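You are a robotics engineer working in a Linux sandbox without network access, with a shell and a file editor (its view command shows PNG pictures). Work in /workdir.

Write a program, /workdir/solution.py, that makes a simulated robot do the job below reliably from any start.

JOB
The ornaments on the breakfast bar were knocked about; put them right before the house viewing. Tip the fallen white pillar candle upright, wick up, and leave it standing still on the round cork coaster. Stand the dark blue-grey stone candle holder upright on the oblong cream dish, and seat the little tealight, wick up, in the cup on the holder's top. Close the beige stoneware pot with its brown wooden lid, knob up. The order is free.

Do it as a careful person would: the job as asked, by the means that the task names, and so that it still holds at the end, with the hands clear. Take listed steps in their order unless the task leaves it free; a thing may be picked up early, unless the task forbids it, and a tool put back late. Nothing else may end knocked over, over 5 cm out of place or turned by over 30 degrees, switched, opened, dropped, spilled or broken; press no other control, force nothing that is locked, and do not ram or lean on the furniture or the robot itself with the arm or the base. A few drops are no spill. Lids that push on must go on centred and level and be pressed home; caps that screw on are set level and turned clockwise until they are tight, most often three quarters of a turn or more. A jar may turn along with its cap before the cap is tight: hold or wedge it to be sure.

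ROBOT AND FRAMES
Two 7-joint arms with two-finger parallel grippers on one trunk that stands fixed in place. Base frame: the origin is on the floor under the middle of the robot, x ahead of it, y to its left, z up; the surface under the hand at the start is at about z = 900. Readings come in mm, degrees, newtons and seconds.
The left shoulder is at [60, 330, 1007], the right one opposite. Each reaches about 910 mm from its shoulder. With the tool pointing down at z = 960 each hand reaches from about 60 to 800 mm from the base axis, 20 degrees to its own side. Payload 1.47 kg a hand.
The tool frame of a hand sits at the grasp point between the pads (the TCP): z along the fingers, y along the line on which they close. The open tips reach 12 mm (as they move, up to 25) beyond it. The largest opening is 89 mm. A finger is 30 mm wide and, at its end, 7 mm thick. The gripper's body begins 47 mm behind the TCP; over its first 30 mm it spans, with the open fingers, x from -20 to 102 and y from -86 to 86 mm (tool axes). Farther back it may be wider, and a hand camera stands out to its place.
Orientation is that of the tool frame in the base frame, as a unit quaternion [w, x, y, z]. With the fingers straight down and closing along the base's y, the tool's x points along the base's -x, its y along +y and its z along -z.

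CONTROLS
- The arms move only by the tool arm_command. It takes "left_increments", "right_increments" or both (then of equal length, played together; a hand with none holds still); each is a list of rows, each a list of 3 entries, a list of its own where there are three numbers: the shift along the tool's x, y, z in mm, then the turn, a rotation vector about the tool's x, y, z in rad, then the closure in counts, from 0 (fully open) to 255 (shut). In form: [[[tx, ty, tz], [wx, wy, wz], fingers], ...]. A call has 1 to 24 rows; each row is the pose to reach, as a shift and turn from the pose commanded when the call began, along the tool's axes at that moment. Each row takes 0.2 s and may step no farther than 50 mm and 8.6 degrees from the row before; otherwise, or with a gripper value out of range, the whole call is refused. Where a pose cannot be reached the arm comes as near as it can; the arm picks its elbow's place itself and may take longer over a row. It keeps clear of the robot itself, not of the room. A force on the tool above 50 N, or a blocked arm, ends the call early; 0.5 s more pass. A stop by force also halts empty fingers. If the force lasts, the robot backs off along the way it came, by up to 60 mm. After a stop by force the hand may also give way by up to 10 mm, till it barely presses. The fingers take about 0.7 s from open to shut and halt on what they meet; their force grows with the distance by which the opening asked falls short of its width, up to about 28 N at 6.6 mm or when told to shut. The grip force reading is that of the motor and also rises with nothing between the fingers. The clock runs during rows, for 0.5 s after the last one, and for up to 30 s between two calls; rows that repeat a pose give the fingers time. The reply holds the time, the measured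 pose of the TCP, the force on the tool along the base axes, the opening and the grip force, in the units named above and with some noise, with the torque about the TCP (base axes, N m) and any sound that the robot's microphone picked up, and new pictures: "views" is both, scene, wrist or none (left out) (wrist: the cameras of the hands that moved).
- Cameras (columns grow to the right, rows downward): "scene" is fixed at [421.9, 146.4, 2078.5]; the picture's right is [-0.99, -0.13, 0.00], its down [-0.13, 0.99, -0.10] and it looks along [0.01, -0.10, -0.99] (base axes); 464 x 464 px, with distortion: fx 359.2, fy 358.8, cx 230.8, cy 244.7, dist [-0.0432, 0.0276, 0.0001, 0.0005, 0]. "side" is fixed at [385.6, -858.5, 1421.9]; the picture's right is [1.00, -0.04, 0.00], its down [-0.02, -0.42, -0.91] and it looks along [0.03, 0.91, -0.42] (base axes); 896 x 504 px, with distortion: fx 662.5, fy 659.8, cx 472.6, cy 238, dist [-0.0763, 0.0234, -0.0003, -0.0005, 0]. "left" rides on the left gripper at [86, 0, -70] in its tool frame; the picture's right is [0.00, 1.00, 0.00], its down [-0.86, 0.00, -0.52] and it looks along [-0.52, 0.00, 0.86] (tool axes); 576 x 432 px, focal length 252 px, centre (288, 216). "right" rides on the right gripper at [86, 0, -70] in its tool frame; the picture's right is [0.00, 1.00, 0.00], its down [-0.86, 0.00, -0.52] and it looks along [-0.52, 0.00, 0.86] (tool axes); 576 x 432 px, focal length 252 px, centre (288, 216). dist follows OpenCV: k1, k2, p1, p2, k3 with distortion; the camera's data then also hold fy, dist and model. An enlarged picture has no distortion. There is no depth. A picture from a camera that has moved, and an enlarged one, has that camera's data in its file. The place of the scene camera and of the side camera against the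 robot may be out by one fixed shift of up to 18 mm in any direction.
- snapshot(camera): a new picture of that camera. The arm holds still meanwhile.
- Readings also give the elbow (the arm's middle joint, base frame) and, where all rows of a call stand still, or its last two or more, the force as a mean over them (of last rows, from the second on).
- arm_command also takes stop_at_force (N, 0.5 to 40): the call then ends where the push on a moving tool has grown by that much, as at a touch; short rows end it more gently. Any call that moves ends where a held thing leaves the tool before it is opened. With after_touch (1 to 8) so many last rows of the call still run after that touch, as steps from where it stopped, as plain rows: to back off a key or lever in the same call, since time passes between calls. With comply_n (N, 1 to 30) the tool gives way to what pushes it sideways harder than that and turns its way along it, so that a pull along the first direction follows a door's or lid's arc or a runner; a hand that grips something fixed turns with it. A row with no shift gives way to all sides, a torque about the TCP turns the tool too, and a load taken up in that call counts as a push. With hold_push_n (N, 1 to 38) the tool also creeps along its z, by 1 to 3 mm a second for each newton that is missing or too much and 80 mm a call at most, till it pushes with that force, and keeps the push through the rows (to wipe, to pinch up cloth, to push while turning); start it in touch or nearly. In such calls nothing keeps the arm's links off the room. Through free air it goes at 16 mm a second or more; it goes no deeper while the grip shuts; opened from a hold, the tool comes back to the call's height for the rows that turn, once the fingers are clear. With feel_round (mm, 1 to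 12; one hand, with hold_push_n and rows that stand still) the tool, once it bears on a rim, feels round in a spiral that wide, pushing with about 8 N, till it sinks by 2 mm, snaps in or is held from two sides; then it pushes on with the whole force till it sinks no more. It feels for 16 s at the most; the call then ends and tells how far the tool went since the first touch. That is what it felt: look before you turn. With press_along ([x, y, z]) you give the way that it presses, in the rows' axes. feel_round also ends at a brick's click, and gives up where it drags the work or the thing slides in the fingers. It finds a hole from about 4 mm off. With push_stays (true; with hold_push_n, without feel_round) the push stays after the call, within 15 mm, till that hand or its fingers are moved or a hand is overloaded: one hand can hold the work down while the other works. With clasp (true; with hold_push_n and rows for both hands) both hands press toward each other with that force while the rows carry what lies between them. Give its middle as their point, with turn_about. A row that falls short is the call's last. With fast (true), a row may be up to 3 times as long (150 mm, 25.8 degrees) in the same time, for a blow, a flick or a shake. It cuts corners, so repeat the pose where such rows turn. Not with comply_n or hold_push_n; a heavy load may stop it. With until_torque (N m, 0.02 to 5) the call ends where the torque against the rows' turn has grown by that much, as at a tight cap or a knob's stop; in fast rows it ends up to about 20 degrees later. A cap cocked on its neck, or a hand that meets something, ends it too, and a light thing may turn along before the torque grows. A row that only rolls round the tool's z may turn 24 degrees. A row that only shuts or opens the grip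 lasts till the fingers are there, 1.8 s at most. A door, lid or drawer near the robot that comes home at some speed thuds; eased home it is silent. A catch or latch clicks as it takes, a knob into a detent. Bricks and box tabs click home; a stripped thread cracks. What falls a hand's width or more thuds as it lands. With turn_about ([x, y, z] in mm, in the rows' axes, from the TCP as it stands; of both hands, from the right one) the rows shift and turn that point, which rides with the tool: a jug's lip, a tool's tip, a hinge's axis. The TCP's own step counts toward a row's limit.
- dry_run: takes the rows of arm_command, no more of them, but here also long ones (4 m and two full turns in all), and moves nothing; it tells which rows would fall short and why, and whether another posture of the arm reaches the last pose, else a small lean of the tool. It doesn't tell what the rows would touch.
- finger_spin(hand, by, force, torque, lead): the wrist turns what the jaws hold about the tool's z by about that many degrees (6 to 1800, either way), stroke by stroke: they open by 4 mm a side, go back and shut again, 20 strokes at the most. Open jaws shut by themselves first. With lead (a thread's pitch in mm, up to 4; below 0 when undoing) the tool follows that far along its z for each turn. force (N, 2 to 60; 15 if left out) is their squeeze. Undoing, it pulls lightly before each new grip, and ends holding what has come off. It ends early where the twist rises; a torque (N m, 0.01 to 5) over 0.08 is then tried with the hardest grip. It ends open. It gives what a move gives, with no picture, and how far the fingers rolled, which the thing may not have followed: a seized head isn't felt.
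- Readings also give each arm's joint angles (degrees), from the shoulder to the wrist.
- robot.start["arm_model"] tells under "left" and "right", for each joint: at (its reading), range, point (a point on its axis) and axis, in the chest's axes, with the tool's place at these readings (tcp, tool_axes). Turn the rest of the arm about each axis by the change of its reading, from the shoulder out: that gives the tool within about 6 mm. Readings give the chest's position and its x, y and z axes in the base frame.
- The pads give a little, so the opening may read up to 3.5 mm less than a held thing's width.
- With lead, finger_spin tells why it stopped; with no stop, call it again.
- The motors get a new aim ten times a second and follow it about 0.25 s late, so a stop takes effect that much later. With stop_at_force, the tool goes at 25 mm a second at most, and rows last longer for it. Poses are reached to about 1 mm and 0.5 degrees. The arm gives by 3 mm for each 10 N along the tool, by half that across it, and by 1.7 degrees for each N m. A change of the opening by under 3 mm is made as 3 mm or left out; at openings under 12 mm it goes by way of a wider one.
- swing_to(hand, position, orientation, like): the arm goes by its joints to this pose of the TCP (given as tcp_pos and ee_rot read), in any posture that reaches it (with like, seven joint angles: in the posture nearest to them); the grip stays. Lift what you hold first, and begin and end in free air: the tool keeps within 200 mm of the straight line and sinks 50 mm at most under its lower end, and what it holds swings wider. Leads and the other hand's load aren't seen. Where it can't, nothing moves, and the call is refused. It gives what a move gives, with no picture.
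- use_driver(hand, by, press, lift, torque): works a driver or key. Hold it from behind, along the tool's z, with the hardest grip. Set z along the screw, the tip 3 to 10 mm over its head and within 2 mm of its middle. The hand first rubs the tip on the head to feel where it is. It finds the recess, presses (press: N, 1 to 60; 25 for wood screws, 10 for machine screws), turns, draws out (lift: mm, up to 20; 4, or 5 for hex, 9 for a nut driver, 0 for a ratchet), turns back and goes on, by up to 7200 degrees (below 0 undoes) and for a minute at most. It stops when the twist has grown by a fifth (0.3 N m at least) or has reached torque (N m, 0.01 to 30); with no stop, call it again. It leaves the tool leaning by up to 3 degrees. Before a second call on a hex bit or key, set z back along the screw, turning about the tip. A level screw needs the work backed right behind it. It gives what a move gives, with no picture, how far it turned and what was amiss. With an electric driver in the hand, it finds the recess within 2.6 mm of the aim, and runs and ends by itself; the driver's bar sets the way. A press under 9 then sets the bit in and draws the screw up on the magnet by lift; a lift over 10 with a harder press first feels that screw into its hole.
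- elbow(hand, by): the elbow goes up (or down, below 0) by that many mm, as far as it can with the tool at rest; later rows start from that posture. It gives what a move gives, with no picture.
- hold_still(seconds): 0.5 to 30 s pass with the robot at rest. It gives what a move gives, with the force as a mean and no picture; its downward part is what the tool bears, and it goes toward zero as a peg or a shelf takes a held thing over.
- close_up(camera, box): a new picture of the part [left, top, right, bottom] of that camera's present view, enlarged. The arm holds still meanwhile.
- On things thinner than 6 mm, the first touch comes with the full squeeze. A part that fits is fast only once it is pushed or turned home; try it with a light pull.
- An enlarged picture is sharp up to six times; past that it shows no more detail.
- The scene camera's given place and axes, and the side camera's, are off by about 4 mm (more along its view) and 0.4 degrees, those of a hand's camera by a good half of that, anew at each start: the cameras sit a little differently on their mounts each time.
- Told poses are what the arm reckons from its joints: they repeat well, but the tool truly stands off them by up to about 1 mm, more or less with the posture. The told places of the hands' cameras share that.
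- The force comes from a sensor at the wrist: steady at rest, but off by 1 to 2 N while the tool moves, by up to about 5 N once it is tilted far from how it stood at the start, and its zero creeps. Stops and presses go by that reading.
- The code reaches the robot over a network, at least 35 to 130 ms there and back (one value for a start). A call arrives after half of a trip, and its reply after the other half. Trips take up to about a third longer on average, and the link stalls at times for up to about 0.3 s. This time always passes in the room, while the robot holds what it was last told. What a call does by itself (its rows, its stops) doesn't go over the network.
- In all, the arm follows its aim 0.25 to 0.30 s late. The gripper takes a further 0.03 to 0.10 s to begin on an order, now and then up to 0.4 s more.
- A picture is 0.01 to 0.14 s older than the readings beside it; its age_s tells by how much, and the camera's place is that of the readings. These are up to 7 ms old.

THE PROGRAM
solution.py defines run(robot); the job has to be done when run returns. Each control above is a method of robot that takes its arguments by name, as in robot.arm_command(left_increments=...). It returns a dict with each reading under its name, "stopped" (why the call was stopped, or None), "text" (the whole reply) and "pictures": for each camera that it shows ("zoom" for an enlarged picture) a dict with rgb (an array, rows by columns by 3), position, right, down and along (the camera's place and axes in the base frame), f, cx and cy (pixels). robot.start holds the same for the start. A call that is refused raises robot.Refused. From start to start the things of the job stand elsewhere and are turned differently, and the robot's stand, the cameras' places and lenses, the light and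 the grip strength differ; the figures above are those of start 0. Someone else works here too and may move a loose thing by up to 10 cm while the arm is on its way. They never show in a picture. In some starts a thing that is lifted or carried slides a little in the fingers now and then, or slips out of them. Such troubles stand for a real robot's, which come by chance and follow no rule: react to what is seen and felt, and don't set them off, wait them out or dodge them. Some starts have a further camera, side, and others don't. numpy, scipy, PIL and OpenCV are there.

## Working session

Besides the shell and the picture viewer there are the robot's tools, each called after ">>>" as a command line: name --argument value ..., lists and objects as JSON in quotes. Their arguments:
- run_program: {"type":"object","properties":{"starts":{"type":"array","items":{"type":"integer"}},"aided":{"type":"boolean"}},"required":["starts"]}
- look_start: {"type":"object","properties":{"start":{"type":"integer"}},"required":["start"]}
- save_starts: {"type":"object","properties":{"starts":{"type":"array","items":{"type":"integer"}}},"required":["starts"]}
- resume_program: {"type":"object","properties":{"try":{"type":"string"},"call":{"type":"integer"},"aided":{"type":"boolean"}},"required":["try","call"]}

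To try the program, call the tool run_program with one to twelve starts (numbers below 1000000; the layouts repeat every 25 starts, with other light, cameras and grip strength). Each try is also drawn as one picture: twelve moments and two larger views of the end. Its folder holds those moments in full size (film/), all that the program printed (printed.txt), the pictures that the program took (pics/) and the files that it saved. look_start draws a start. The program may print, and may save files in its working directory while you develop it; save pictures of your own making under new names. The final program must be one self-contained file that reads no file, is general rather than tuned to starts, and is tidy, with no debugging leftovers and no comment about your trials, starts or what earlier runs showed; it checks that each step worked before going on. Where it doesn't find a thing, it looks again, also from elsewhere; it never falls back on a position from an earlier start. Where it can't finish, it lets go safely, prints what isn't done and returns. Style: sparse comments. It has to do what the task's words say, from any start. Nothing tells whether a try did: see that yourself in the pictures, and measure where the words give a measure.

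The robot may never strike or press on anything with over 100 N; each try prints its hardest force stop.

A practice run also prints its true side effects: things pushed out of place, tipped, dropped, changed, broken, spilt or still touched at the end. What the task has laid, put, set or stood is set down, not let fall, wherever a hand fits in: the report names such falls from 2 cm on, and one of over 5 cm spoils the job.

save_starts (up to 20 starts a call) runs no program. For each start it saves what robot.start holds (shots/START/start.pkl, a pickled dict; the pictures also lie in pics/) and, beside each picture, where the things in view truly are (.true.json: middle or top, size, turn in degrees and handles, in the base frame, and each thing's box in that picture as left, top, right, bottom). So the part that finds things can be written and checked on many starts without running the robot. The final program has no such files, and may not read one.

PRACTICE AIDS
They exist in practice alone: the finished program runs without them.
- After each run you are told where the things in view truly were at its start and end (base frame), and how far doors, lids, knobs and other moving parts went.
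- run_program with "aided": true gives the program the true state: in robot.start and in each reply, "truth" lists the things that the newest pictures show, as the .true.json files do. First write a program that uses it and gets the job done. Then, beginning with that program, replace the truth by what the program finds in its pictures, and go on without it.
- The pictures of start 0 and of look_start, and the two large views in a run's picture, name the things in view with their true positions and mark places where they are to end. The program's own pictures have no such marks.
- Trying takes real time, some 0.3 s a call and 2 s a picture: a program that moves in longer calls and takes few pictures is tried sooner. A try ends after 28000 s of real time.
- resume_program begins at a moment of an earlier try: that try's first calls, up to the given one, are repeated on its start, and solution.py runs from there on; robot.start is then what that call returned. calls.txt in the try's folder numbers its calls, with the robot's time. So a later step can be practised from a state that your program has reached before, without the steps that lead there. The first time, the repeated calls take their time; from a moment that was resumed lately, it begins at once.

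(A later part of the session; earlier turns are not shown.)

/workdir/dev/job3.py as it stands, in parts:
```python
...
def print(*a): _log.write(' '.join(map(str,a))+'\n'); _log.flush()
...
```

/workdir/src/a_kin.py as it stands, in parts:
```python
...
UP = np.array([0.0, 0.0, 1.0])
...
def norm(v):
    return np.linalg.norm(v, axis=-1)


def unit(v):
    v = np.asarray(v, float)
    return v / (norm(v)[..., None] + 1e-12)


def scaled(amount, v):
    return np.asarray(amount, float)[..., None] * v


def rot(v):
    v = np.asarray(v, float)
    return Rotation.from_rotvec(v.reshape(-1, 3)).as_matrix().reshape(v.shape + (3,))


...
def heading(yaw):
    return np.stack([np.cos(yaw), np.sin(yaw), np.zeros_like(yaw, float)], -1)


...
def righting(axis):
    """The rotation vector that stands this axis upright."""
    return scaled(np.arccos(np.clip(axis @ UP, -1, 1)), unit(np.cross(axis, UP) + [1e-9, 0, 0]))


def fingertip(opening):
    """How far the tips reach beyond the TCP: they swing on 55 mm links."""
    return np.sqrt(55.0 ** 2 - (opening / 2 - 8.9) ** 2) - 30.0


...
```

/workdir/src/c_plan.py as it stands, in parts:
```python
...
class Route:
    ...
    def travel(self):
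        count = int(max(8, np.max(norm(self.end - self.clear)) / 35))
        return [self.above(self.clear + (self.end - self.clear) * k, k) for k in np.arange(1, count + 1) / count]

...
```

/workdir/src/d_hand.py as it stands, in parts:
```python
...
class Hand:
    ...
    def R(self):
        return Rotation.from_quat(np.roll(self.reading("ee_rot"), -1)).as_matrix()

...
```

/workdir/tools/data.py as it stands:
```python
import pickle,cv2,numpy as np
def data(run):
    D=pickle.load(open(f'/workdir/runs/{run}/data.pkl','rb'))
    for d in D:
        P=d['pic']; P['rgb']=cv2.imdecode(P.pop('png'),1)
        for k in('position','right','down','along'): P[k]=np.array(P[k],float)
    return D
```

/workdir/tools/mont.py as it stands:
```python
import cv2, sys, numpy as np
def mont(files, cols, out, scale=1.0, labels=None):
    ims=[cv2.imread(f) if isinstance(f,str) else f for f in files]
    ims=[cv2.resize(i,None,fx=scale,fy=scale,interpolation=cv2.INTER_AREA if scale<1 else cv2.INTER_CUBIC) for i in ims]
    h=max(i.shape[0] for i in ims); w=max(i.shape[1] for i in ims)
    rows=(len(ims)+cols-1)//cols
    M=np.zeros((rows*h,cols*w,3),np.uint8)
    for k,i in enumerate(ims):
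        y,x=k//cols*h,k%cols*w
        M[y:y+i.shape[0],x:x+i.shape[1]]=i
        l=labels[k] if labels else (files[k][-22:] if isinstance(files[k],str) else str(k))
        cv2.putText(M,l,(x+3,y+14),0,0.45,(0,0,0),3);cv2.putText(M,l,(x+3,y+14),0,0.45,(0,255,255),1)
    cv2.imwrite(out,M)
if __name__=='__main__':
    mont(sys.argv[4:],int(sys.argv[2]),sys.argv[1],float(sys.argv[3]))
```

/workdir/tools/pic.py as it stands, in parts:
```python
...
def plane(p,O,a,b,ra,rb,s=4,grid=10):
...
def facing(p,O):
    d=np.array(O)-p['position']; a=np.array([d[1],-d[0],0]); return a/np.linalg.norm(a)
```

View /workdir/dev/m1.png

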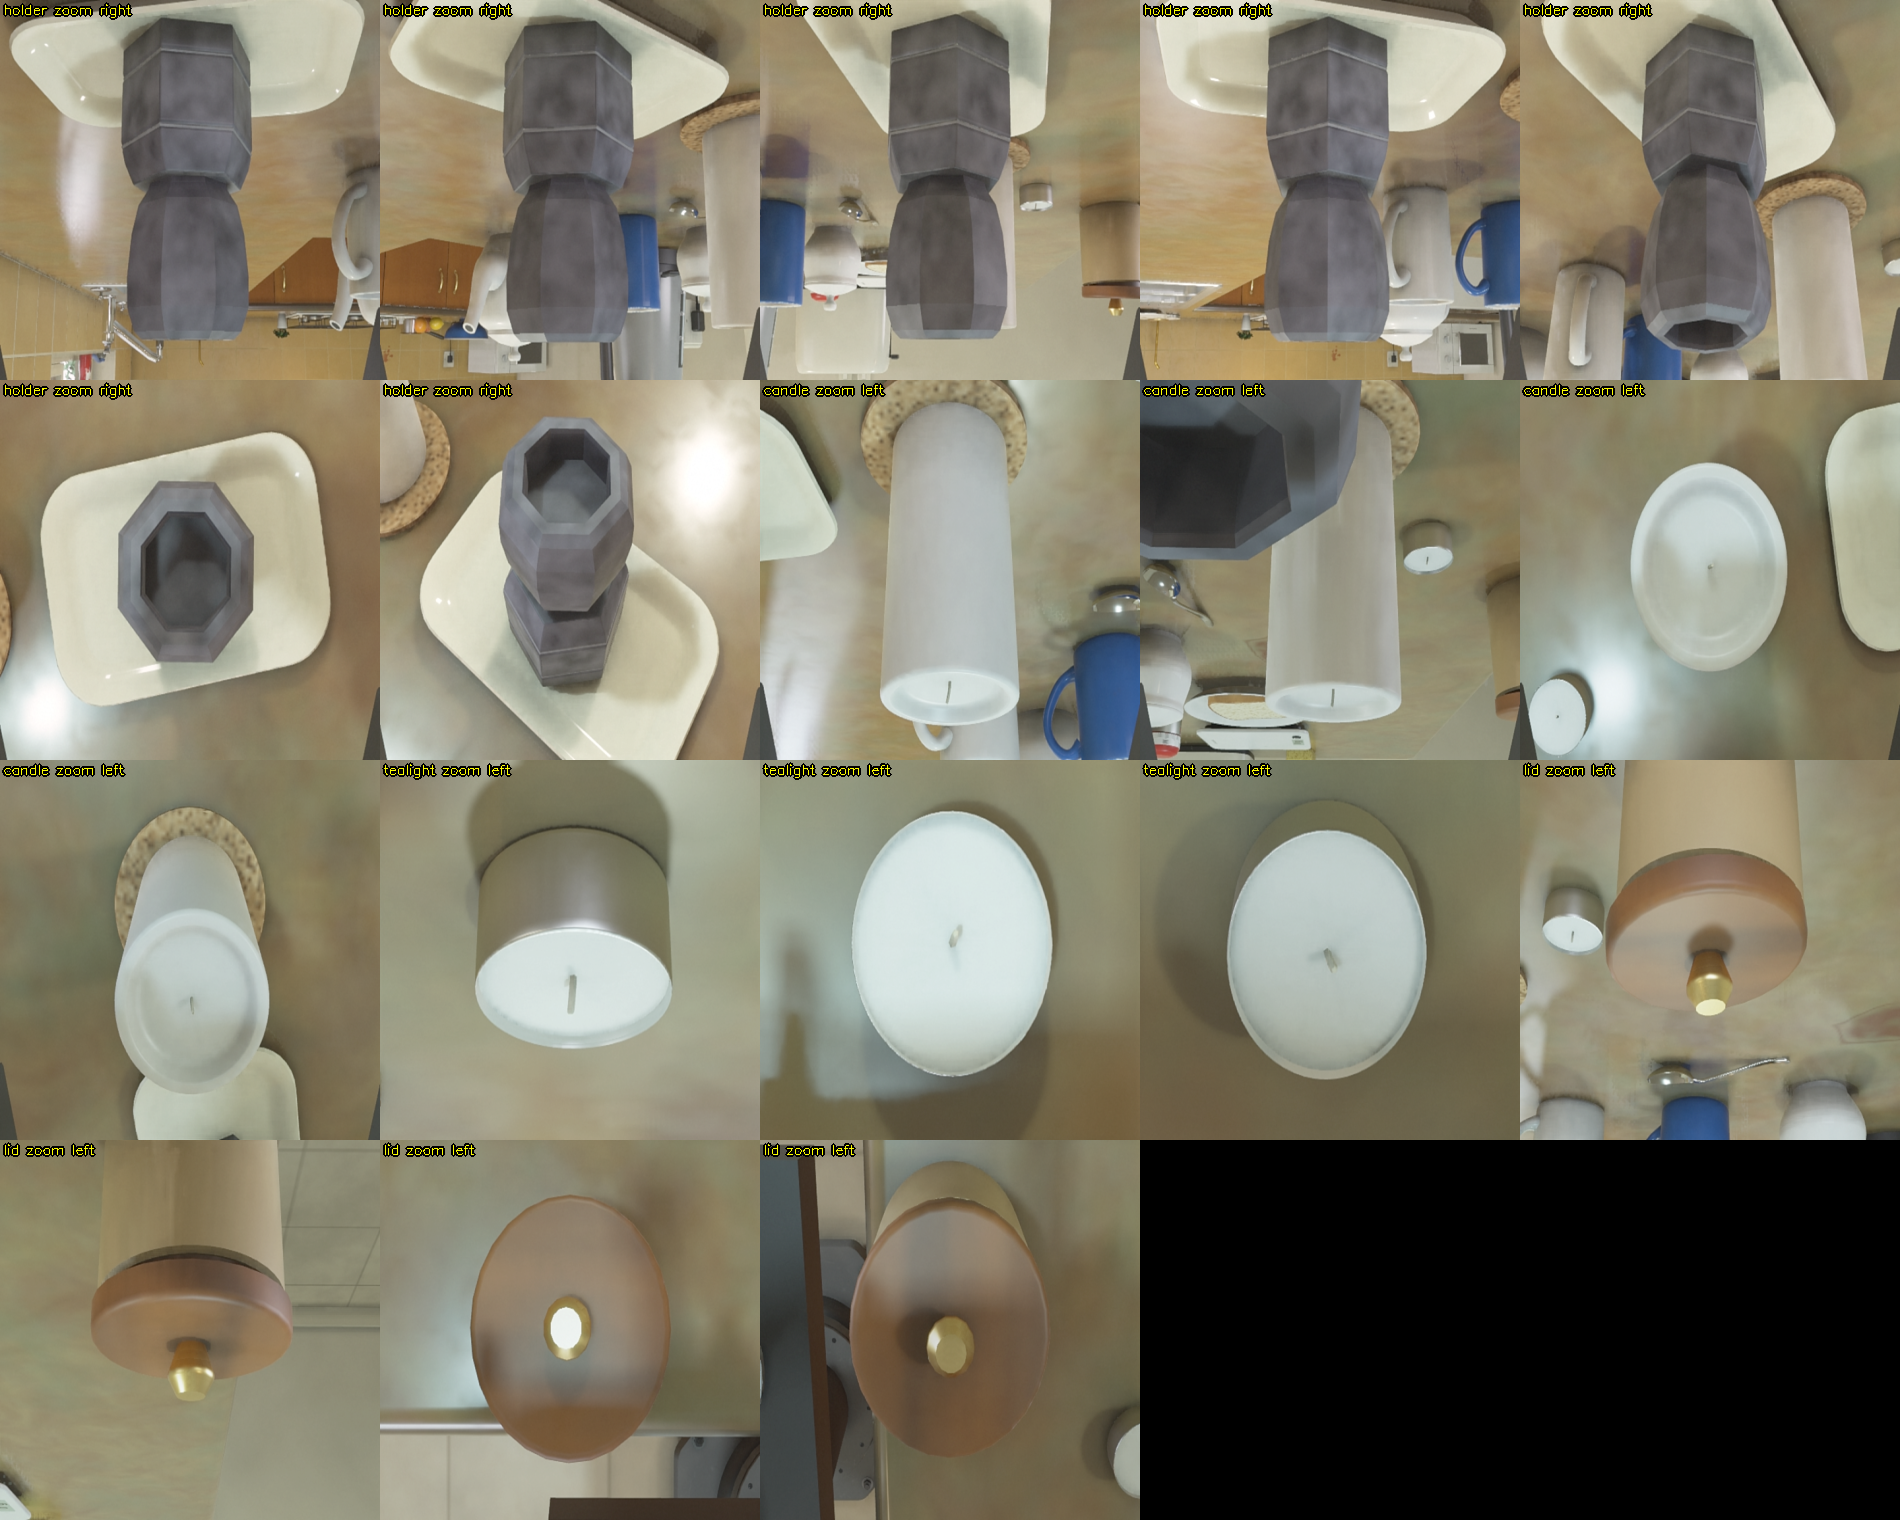

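```bash
cd /workdir && python3 - <<'EOF'
import sys; sys.path.insert(0,'tools')
from data import *; from mont import mont; from pic import *
D=data('011_start3')
O=[499,88,906]
ims=[plane(D[i]['pic'],O,facing(D[i]['pic'],O),[0,0,1],(-50,50),(-15,135),s=6) for i in(1,5,7)]
ims.append(plane(D[11]['pic'],[499,88,1030],[1,0,0],[0,1,0],(-45,45),(-75,75),s=6))
mont(ims,4,'dev/m1.png',0.85)
EOF
```

```text
(no output)
```

View /workdir/dev/m1.png

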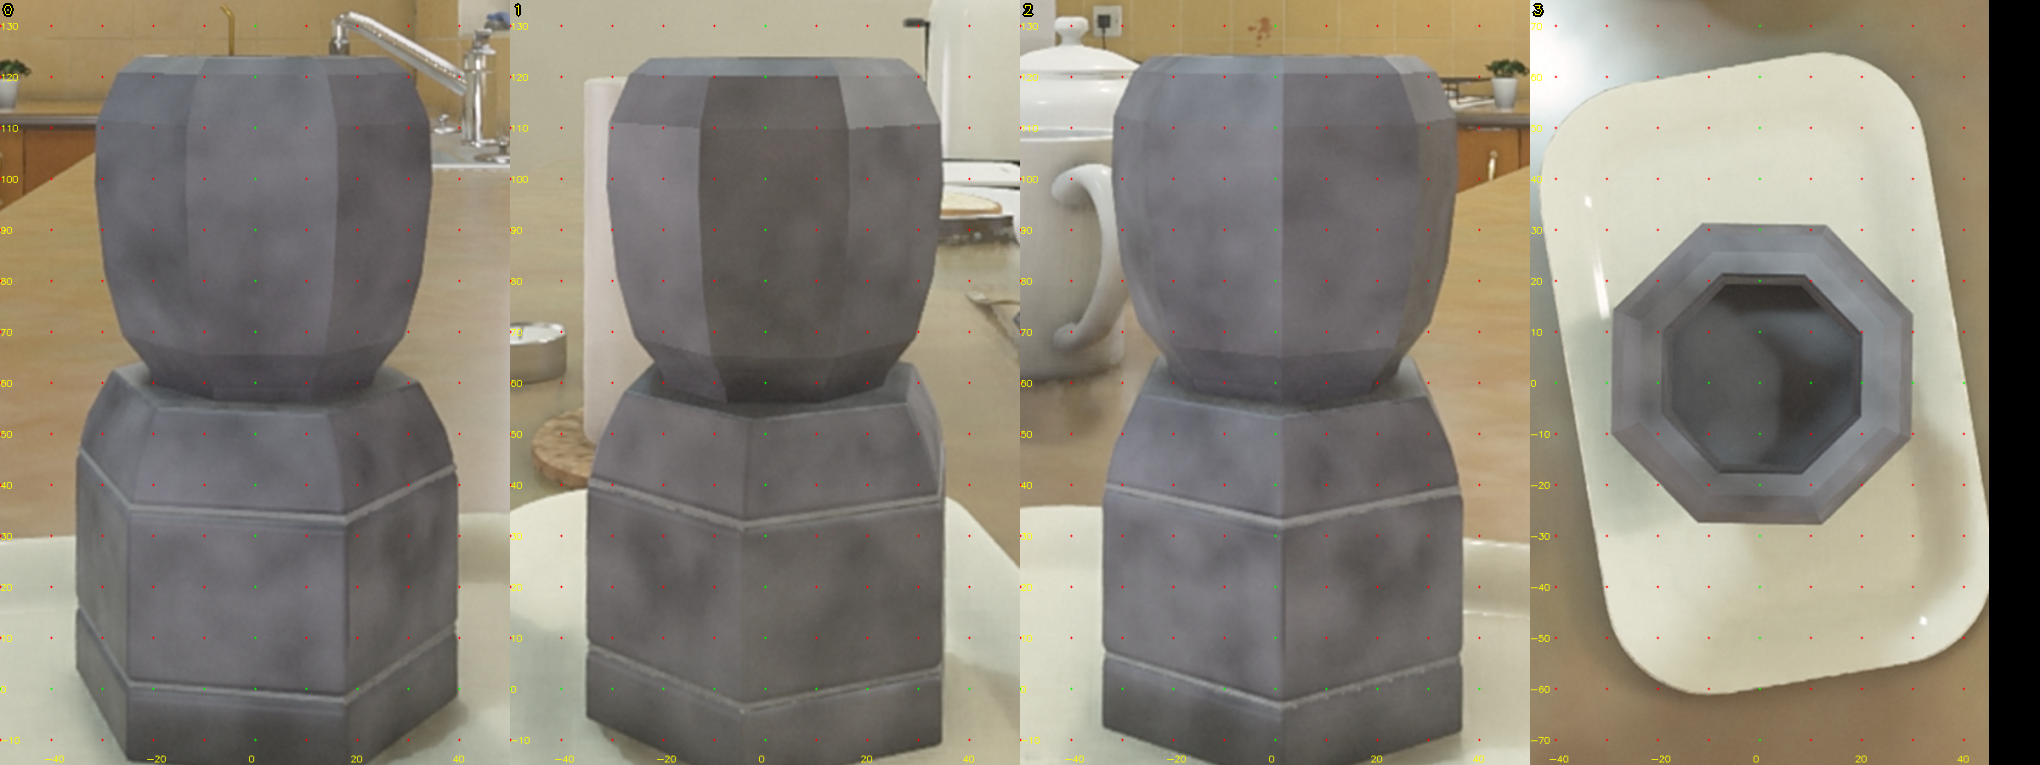

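```bash
cd /workdir && python3 - <<'EOF'
import sys; sys.path.insert(0,'tools')
from data import *; from mont import mont; from pic import *
D=data('010_start10')
ims=[]
for i in (2,13,30):
    d=D[i]; print(d['width'])
    P=dict(d['pic']); P['rgb']=(255*(P['rgb']/255.)**.6).astype('uint8')
    P.update(position=np.array([86,0,-70.7]),right=np.array([0,1.,0]),down=np.array([-.856,0,-.517]),along=np.array([-.517,0,.856]))
    ims.append(plane(P,[15,0,0],[0,1,0],[0,0,1],(-5,85),(-65,35),s=7))
d=D[2]; im=(255*(d['pic']['rgb'][240:,360:,::-1]/255.)**.45).astype('uint8')
ims.append(cv2.resize(im,None,fx=3,fy=3,interpolation=cv2.INTER_CUBIC))
mont(ims,4,'dev/m1.png',0.78)
# told mount
for run in('010_start10','010_start0'):
  for side in('left','right'):
    M=np.array([np.r_[(d['pic']['position']-d['p'])@d['R'],d['pic']['along']@d['R'],d['pic']['right']@d['R'],d['pic']['f']] for d in data(run) if d['side']==side])
    print(M.mean(0).round(4),M.std(0).round(4))
EOF
```

```text
88.7
36.4
54.4
[ 8.62019e+01 -1.26000e-02 -7.06145e+01 -5.17600e-01 -1.40000e-03
  8.55600e-01 -1.80000e-03  1.00000e+00  5.00000e-04  2.52100e+02] [0.5476 0.565  0.2861 0.0009 0.0015 0.0006 0.0009 0.     0.0014 0.    ]
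[ 8.58483e+01 -4.63000e-02 -7.07117e+01 -5.17000e-01  5.00000e-04
  8.56000e-01 -1.00000e-03  1.00000e+00 -1.20000e-03  2.52100e+02] [0.4216 0.3221 0.2866 0.0013 0.0009 0.0008 0.0008 0.     0.001  0.    ]
[ 8.54028e+01  9.47000e-01 -7.07652e+01 -5.16000e-01 -9.00000e-04
  8.56600e-01 -9.00000e-04  1.00000e+00  6.00000e-04  2.52100e+02] [9.173e-01 4.655e-01 3.210e-01 1.200e-03 1.100e-03 7.000e-04 1.200e-03
 0.000e+00 1.000e-03 0.000e+00]
[ 8.67842e+01 -1.60000e-03 -7.06899e+01 -5.16500e-01  1.10000e-03
  8.56300e-01 -1.00000e-04  1.00000e+00 -1.30000e-03  2.52100e+02] [0.4346 0.5792 0.2216 0.0009 0.0018 0.0006 0.001  0.     0.0016 0.    ]
```

View /workdir/dev/m1.png

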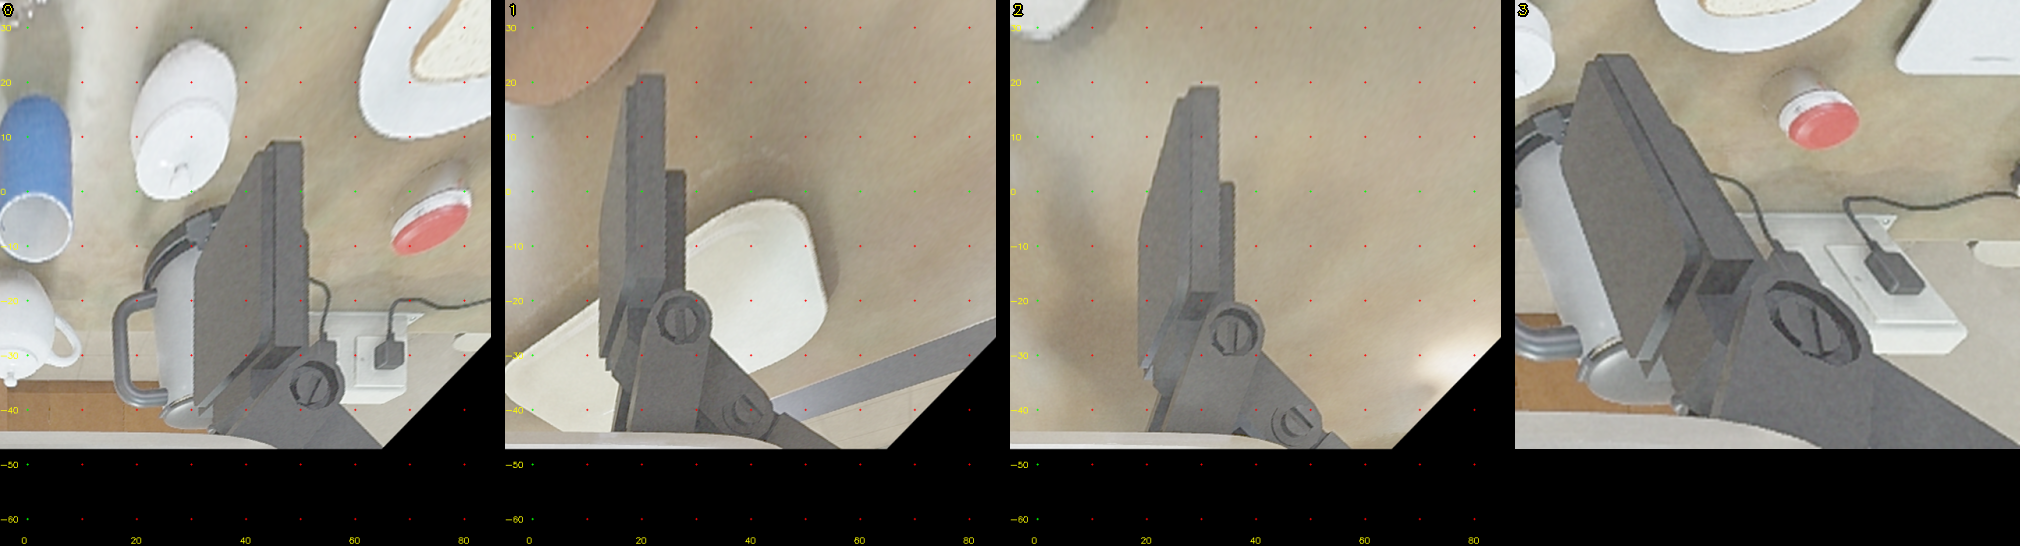

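```bash
cd /workdir && mkdir -p old && cp -r src old/src1
cat > src/b_world.py <<'EOF'


class Part:
    """A convex body from rings of (radius, height, how plainly the ring shows as a crease)."""

    def __init__(self, sides, profile, stretch=(0, 0, 0), shift=(0, 0, 0)):
        radius, height, crease = np.array(profile, float).T
        around = heading((np.arange(sides) + 0.5) * 2 * np.pi / sides)
        rings = scaled(radius[:, None] / np.cos(np.pi / sides), around) + scaled(height[:, None], UP)
        rings += np.sign(around) * stretch + shift
        across, upward = np.roll(rings, -1, 1) - rings, np.diff(rings, axis=0)
        walls, cap = unit(np.cross(across[:-1], upward)), np.tile(UP, (1, sides, 1))
        faces = np.concatenate([-cap, walls, cap])
        starts, spans, one, other = (np.concatenate(pair).reshape(-1, 3) for pair in (
            (rings, rings[:-1]), (across, upward), (faces[:-1], np.roll(walls, 1, 1)), (faces[1:], walls)))
        counts = np.ceil(norm(spans) / (norm(np.ptp(rings, axis=(0, 1))) / 24)).astype(int)
        edge = np.repeat(np.arange(len(spans)), counts)
        along = np.concatenate([(np.arange(n) + 0.5) / n for n in counts])
        self.corners = rings.reshape(-1, 3)
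        self.points = starts[edge] + scaled(along, spans[edge])
        self.spans = spans[edge] / counts[edge, None]
        self.normals = np.stack([one[edge], other[edge]])
        self.crease = np.r_[np.repeat(crease, sides), np.zeros(upward.size // 3)][edge]

    def showing(self, eye):
        """How plainly each edge point shows from there."""
        one, other = (self.normals * (eye - self.points)).sum(-1) > 0
        return np.where(one != other, 1.0, one * self.crease)


PARTS = {
    "candle": [Part(48, [(34, 0, 0.5), (34, 118, 0.5)])],
    "coaster": [Part(32, [(50, 0, 0), (50, 6, 0.3)])],
    "holder": [Part(6, [(34, 0, 0), (34, 44, 0), (27, 62, 0)]),
               Part(8, [(20, 62, 0), (26.5, 69, 0), (29.5, 80, 0), (31.3, 100, 0), (30.8, 111, 0), (27, 121, 0.2),
                        (24, 124, 0), (20, 124, 1)])],
    "dish": [Part(32, [(18, 0, 0), (30, 14, 0), (30, 16, 0)], stretch=(65, 30, 0))],
    "tealight": [Part(32, [(19, 0, 0), (19, 16, 1)])],
    "lid": [Part(24, [(41.8, 5, 0), (41.8, 15, 0.3)]), Part(16, [(6, 16.5, 0), (9, 25, 0), (5.5, 32, 0.3)])],
    "pot": [Part(32, [(39, 0, 0), (40, 75, 0.7), (35, 75, 0.7)])],
}
# Each thing's bulk as discs (radius, from, to) along its axis, measured from its foot.
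DISCS = {
    "candle": [(34, 0, 119)],
    "coaster": [(50, 0, 6)],
    "holder": [(38, 0, 62), (33, 62, 124)],
    "dish": [(64, 0, 16)],
    "tealight": [(19, 0, 17)],
    "lid": [(42, 0, 16.5), (9.5, 16.5, 32)],
    "pot": [(40, 0, 75)],
}
# Where each thing belongs, and how high above that one's foot its own foot then is.
GOALS = {"candle": ("coaster", 6.0), "lid": ("pot", 70.0), "holder": ("dish", 6.0), "tealight": ("holder", 107.0)}


@dataclass
class Thing:
    name: str
    foot: np.ndarray
    R: np.ndarray

    @property
    def parts(self):
        return PARTS[self.name]

    @property
    def axis(self):
        return self.R[:, 2]

    @property
    def height(self):
        return DISCS[self.name][-1][2]

    @property
    def middle(self):
        return self.at(self.height / 2)

    @property
    def top(self):
        return max(self.placed(part.corners)[:, 2].max() for part in self.parts)

    @property
    def upright(self):
        return self.axis[2] > 0.9

    def at(self, height):
        return self.foot + scaled(height, self.axis)

    def placed(self, points):
        return self.foot + points @ self.R.T

    def moved(self, shift, turn=np.eye(3), pivot=None):
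        pivot = self.middle if pivot is None else pivot
        return replace(self, foot=pivot + turn @ (self.foot - pivot) + shift, R=turn @ self.R)

    def distance(self, points):
        x, y, along = np.moveaxis((points - self.foot) @ self.R, -1, 0)
        across = np.hypot(np.maximum(np.abs(x) - 37, 0) if self.name == "dish" else x, y)
        gaps = []
        for radius, low, high in DISCS[self.name]:
            out, over = across - radius, np.maximum(low - along, along - high)
            gaps.append(np.hypot(np.maximum(out, 0), np.maximum(over, 0)) + np.minimum(np.maximum(out, over), 0))
        return np.min(gaps, 0)

    def spheres(self):
        rows = []
        for radius, low, high in DISCS[self.name]:
            size = min(radius, high - low, 16) / 2
            ring = heading(np.arange(8) * np.pi / 4) @ self.R.T * (radius - size)
            for level in np.linspace(low + size, high - size, 1 + int((high - low) // 35)):
                rows += [[*point, size, 5] for point in self.at(level) + ring]
        return np.array(rows)


EOF
sed -n '/^def tool_spheres/,$p' old/src1/b_world.py >> src/b_world.py
cat > src/c_see.py <<'EOF'


CAMERA_PLACE = np.array([86.0, 0.0, -70.7])
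CAMERA_AXES = rot([0, -np.arcsin(0.517), 0]) @ np.array([[0, -1.0, 0], [1, 0, 0], [0, 0, 1]])


def sample(image, pixels):
    """The image at pixels given as complex numbers, column + i row."""
    where = np.stack([pixels.real, pixels.imag], -1).astype(np.float32).reshape(len(pixels), -1, 2)
    return cv2.remap(image, where, None, cv2.INTER_LINEAR).reshape(pixels.shape + image.shape[2:])


def blur(image, sigma):
    return cv2.GaussianBlur(image, (0, 0), sigma)


def tones(rgb):
    """Brightness, red over green and green over blue, all as logarithms."""
    mix = np.array([[1 / 3, 1 / 3, 1 / 3], [1, -1, 0], [0, 1, -1]], np.float32)
    return cv2.transform(np.log(rgb.astype(np.float32) + 20), mix)


def crisp_edges(tone):
    """Crisp edges as vectors up to 1 long, at twice the angle of their normal."""
    smooth = np.dstack([blur(tone[..., 0], 0.8), 2 * blur(tone[..., 1:], 1.3)])
    slope = cv2.Scharr(smooth, -1, 1, 0) + 1j * cv2.Scharr(smooth, -1, 0, 1)
    doubled = ((slope / 32) ** 2).sum(-1)
    strength, normal = np.sqrt(np.abs(doubled)), np.exp(0.5j * np.angle(doubled))
    rows, columns = np.indices(strength.shape)
    beside = sum(sample(strength, columns + 1j * rows + step * normal) for step in (-2, 2)) / 2
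    ridge = np.maximum(strength - beside, 0)
    ridge /= cv2.dilate(ridge, np.ones((5, 5))) + 0.003 + 3 * np.mean(ridge[ridge < 0.02])
    ridge[[0, 1, 2, -3, -2, -1]] = ridge[:, [0, 1, 2, -3, -2, -1]] = 0
    return np.dstack([(ridge * normal ** 2).real, (ridge * normal ** 2).imag]).astype(np.float32)


def finger_plates(opening):
    h, tip = opening / 2, fingertip(opening)
    return [Part(4, [(1, tip - 37, 0), (1, tip, 0)], (15, 2.4, 0), (0, side * (h + 3.4), 0)) for side in (-1, 1)]


def hand_hulls(opening):
    """Convex hulls of what a hand's camera sees of that hand."""
    h, tip = opening / 2, fingertip(opening)
    finger = [(h - 1, tip + 1), (h + 9, tip + 1), (h + 13, tip - 16), (h + 13, tip - 55), (h - 2, tip - 55)]
    links = [(h, tip - 39), (h + 17, tip - 39), (h + 48, tip - 80), (h - 10, tip - 60)]
    hulls = [[(x, side * y, z) for x in (-17, 17) for y, z in hull] for hull in (finger, links) for side in (-1, 1)]
    return [np.array(hull) for hull in hulls + [list(product((-20, 19), (-45, 45), (-46, -62)))]]


class View:
    """A hand camera's picture, taken at tool pose (p, R)."""

    def __init__(self, picture, p, R, mount, opening):
        self.eye, self.axes = p + R @ mount, R @ CAMERA_AXES
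        self.f, self.centre = picture["f"], picture["cx"] - 0.5 + 1j * (picture["cy"] - 0.5)
        self.tone = tones(picture["rgb"])
        self.edges = crisp_edges(self.tone)
        self.free = np.ones(self.tone.shape[:2], np.float32)
        for hull in hand_hulls(opening):
            self.paint(self.free, p + hull @ R.T, 0)

    def project(self, points):
        x, y, z = np.moveaxis((points - self.eye) @ self.axes, -1, 0)
        return self.centre + self.f * (x + 1j * y) / np.maximum(z, 5)

    def paint(self, image, corners, value):
        pixels = self.project(corners)
        outline = cv2.convexHull(np.c_[pixels.real, pixels.imag].round().astype(np.int32))
        cv2.fillConvexPoly(image, outline, float(value))

    def distance_to(self, thing, part):
        return norm(thing.placed(part.corners.mean(0)) - self.eye)

    def depths(self, things):
        """For each pixel, how far off the nearest part is that covers it."""
        depth = self.free * 9999
        parts = [(self.distance_to(thing, part), thing.placed(part.corners)) for thing in things for part in thing.parts]
        for distance, corners in sorted(parts, key=lambda pair: -pair[0]):
            if ((corners - self.eye) @ self.axes[:, 2]).min() > 5:
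                self.paint(depth, corners, distance)
        return depth * self.free

    def outline(self, thing, others=None):
        """The thing's edge points, their normals in the picture, their lengths and which are in sight."""
        depth = None if others is None else self.depths([thing, *others])
        rows = []
        for part in thing.parts:
            weight = part.showing((self.eye - thing.foot) @ thing.R)
            points, spans = thing.placed(part.points[weight > 0]), part.spans[weight > 0] @ thing.R.T
            pixels = self.project(points)
            run = self.project(points + spans) - pixels + 1e-9
            seen = np.ones(len(points)) if depth is None else sample(depth, pixels) > self.distance_to(thing, part) - 1
            length = weight[weight > 0] * np.abs(run) * norm(points - self.eye) / self.f
            rows.append((points, 1j * run / np.abs(run), length, seen))
        return [np.concatenate(column) for column in zip(*rows)]

    def response(self, pixels, normals, edges=None):
        found = sample(self.edges if edges is None else edges, pixels)
        return found[..., 0] * (normals ** 2).real + found[..., 1] * (normals ** 2).imag


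def fit(thing, views, slack, reach, others=(), axes=np.eye(3), pivot=None):
    """Draws the thing's outline onto edges up to reach mm away; slack is its freedom to shift and turn."""
    state = np.zeros(6)
    pivot = thing.middle if pivot is None else pivot
    shifts, turns = np.split(np.kron(np.eye(2), axes) * slack, 2)
    posed = thing
    for shrink in np.r_[np.geomspace(1, 0.12, 7), 0, 0]:
        A, b = np.eye(6), -state
        for view in views:
            points, normals, length, seen = view.outline(posed, others)
            scale = view.f / norm(posed.middle - view.eye)
            width = max(shrink * reach * scale / 1.5, 1.1)
            steps = np.linspace(-2.5, 2.5, 2 * int(3 * width) + 1) * width
            pixels = view.project(points)
            pull = np.maximum(view.response(pixels[:, None] + steps * normals[:, None], normals[:, None]), 0) ** 2
            pull *= np.exp(-0.5 * (steps / width) ** 2)
            total = pull.sum(1)
            weight = seen * length * total / (total + 0.3) / (width ** 2 * 6)
            nudges = shifts.T[:, None] + np.cross(turns.T[:, None], points - pivot - shifts @ state)
            J = ((view.project(points + 1e-3 * nudges) - pixels) * normals.conj()).real * 1e3
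            A = A + J * weight @ J.T
            b = b + J @ (weight * (pull @ steps) / (total + 1e-9))
        state = state + np.linalg.solve(A, b)
        posed = thing.moved(shifts @ state, rot(turns @ state), pivot)
    return posed


def evidence(thing, views, others=()):
    """The share of the outline in sight that lies on edges, and how many outlines' worth is in sight."""
    matched = sighted = 0
    for view in views:
        points, normals, length, seen = view.outline(thing, others)
        near = view.project(points)[:, None] + np.linspace(-0.8, 0.8, 3) * normals[:, None]
        matched += (seen * length) @ view.response(near, normals[:, None]).max(1) / length.sum()
        sighted += seen @ length / length.sum()
    return matched / (sighted + 0.1), sighted
EOF
cat > tools/lab.py <<'EOF'
import sys,glob,pickle,time,json
sys.path.insert(0,'/workdir/tools')
from data import data
from mont import mont
exec(''.join(open(f).read() for f in sorted(glob.glob('/workdir/src/[abc]_*.py')) if 'plan' not in f))
np.set_printoptions(precision=2,suppress=True,linewidth=200)
def true_thing(n,t,ax=None):
    tilt=np.radians(t['tilt']); ax=heading(np.radians(89.))*np.sin(tilt)+UP*np.cos(tilt) if ax is None else ax
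    th=Thing(n,np.array(t['centre'],float),rot(-righting(ax))@rot(UP*np.radians(t['yaw']-(22 if n=='holder' else 0))))
    th.foot=th.foot-ax*th.height/2
    if n in('pot','tealight'): th.foot[2]+=.5
    return th
def view_of(d,mount=None):
    v=View(d['pic'],d['p'],d['R'],CAMERA_PLACE if mount is None else mount,d['width']); v.rgb=d['pic']['rgb']; v.d=d; return v
def draw(v,things,s=2,others=(),box=None,im=None):
    im=cv2.resize((255*(v.rgb[:,:,::-1]/255.)**.75).astype('uint8') if im is None else im,None,fx=s,fy=s,interpolation=cv2.INTER_CUBIC)
    for th in things:
        P,n,l,seen=v.outline(th,[o for o in others if o.name!=th.name]); px=v.project(P)
        for z,k in zip(px,seen):
            if abs(z)<3000: cv2.circle(im,(int((z.real+.5)*s),int((z.imag+.5)*s)),1,(0,255,0) if k else (0,0,255),-1)
    if box is not None: im=im[box[1]*s:box[3]*s,box[0]*s:box[2]*s]
    return im
EOF
cat > dev/t5.py <<'EOF'
exec(open('/workdir/tools/lab.py').read())
D=data('010_start10'); ims=[]
for i in (0,1,14,37):
    t=time.time(); v=view_of(D[i]); print(time.time()-t)
    e=np.hypot(*np.moveaxis(v.edges,-1,0)); im=np.dstack([e*255]*3).clip(0,255); im[...,0]+=(1-v.free)*90
    ims.append(im.clip(0,255).astype('uint8'))
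mont(ims,2,'dev/m1.png',1.6)
EOF
export OMP_NUM_THREADS=1; python3 dev/t5.py
```

```text
0.04487276077270508
0.04091143608093262
0.0471949577331543
0.0433657169342041
```

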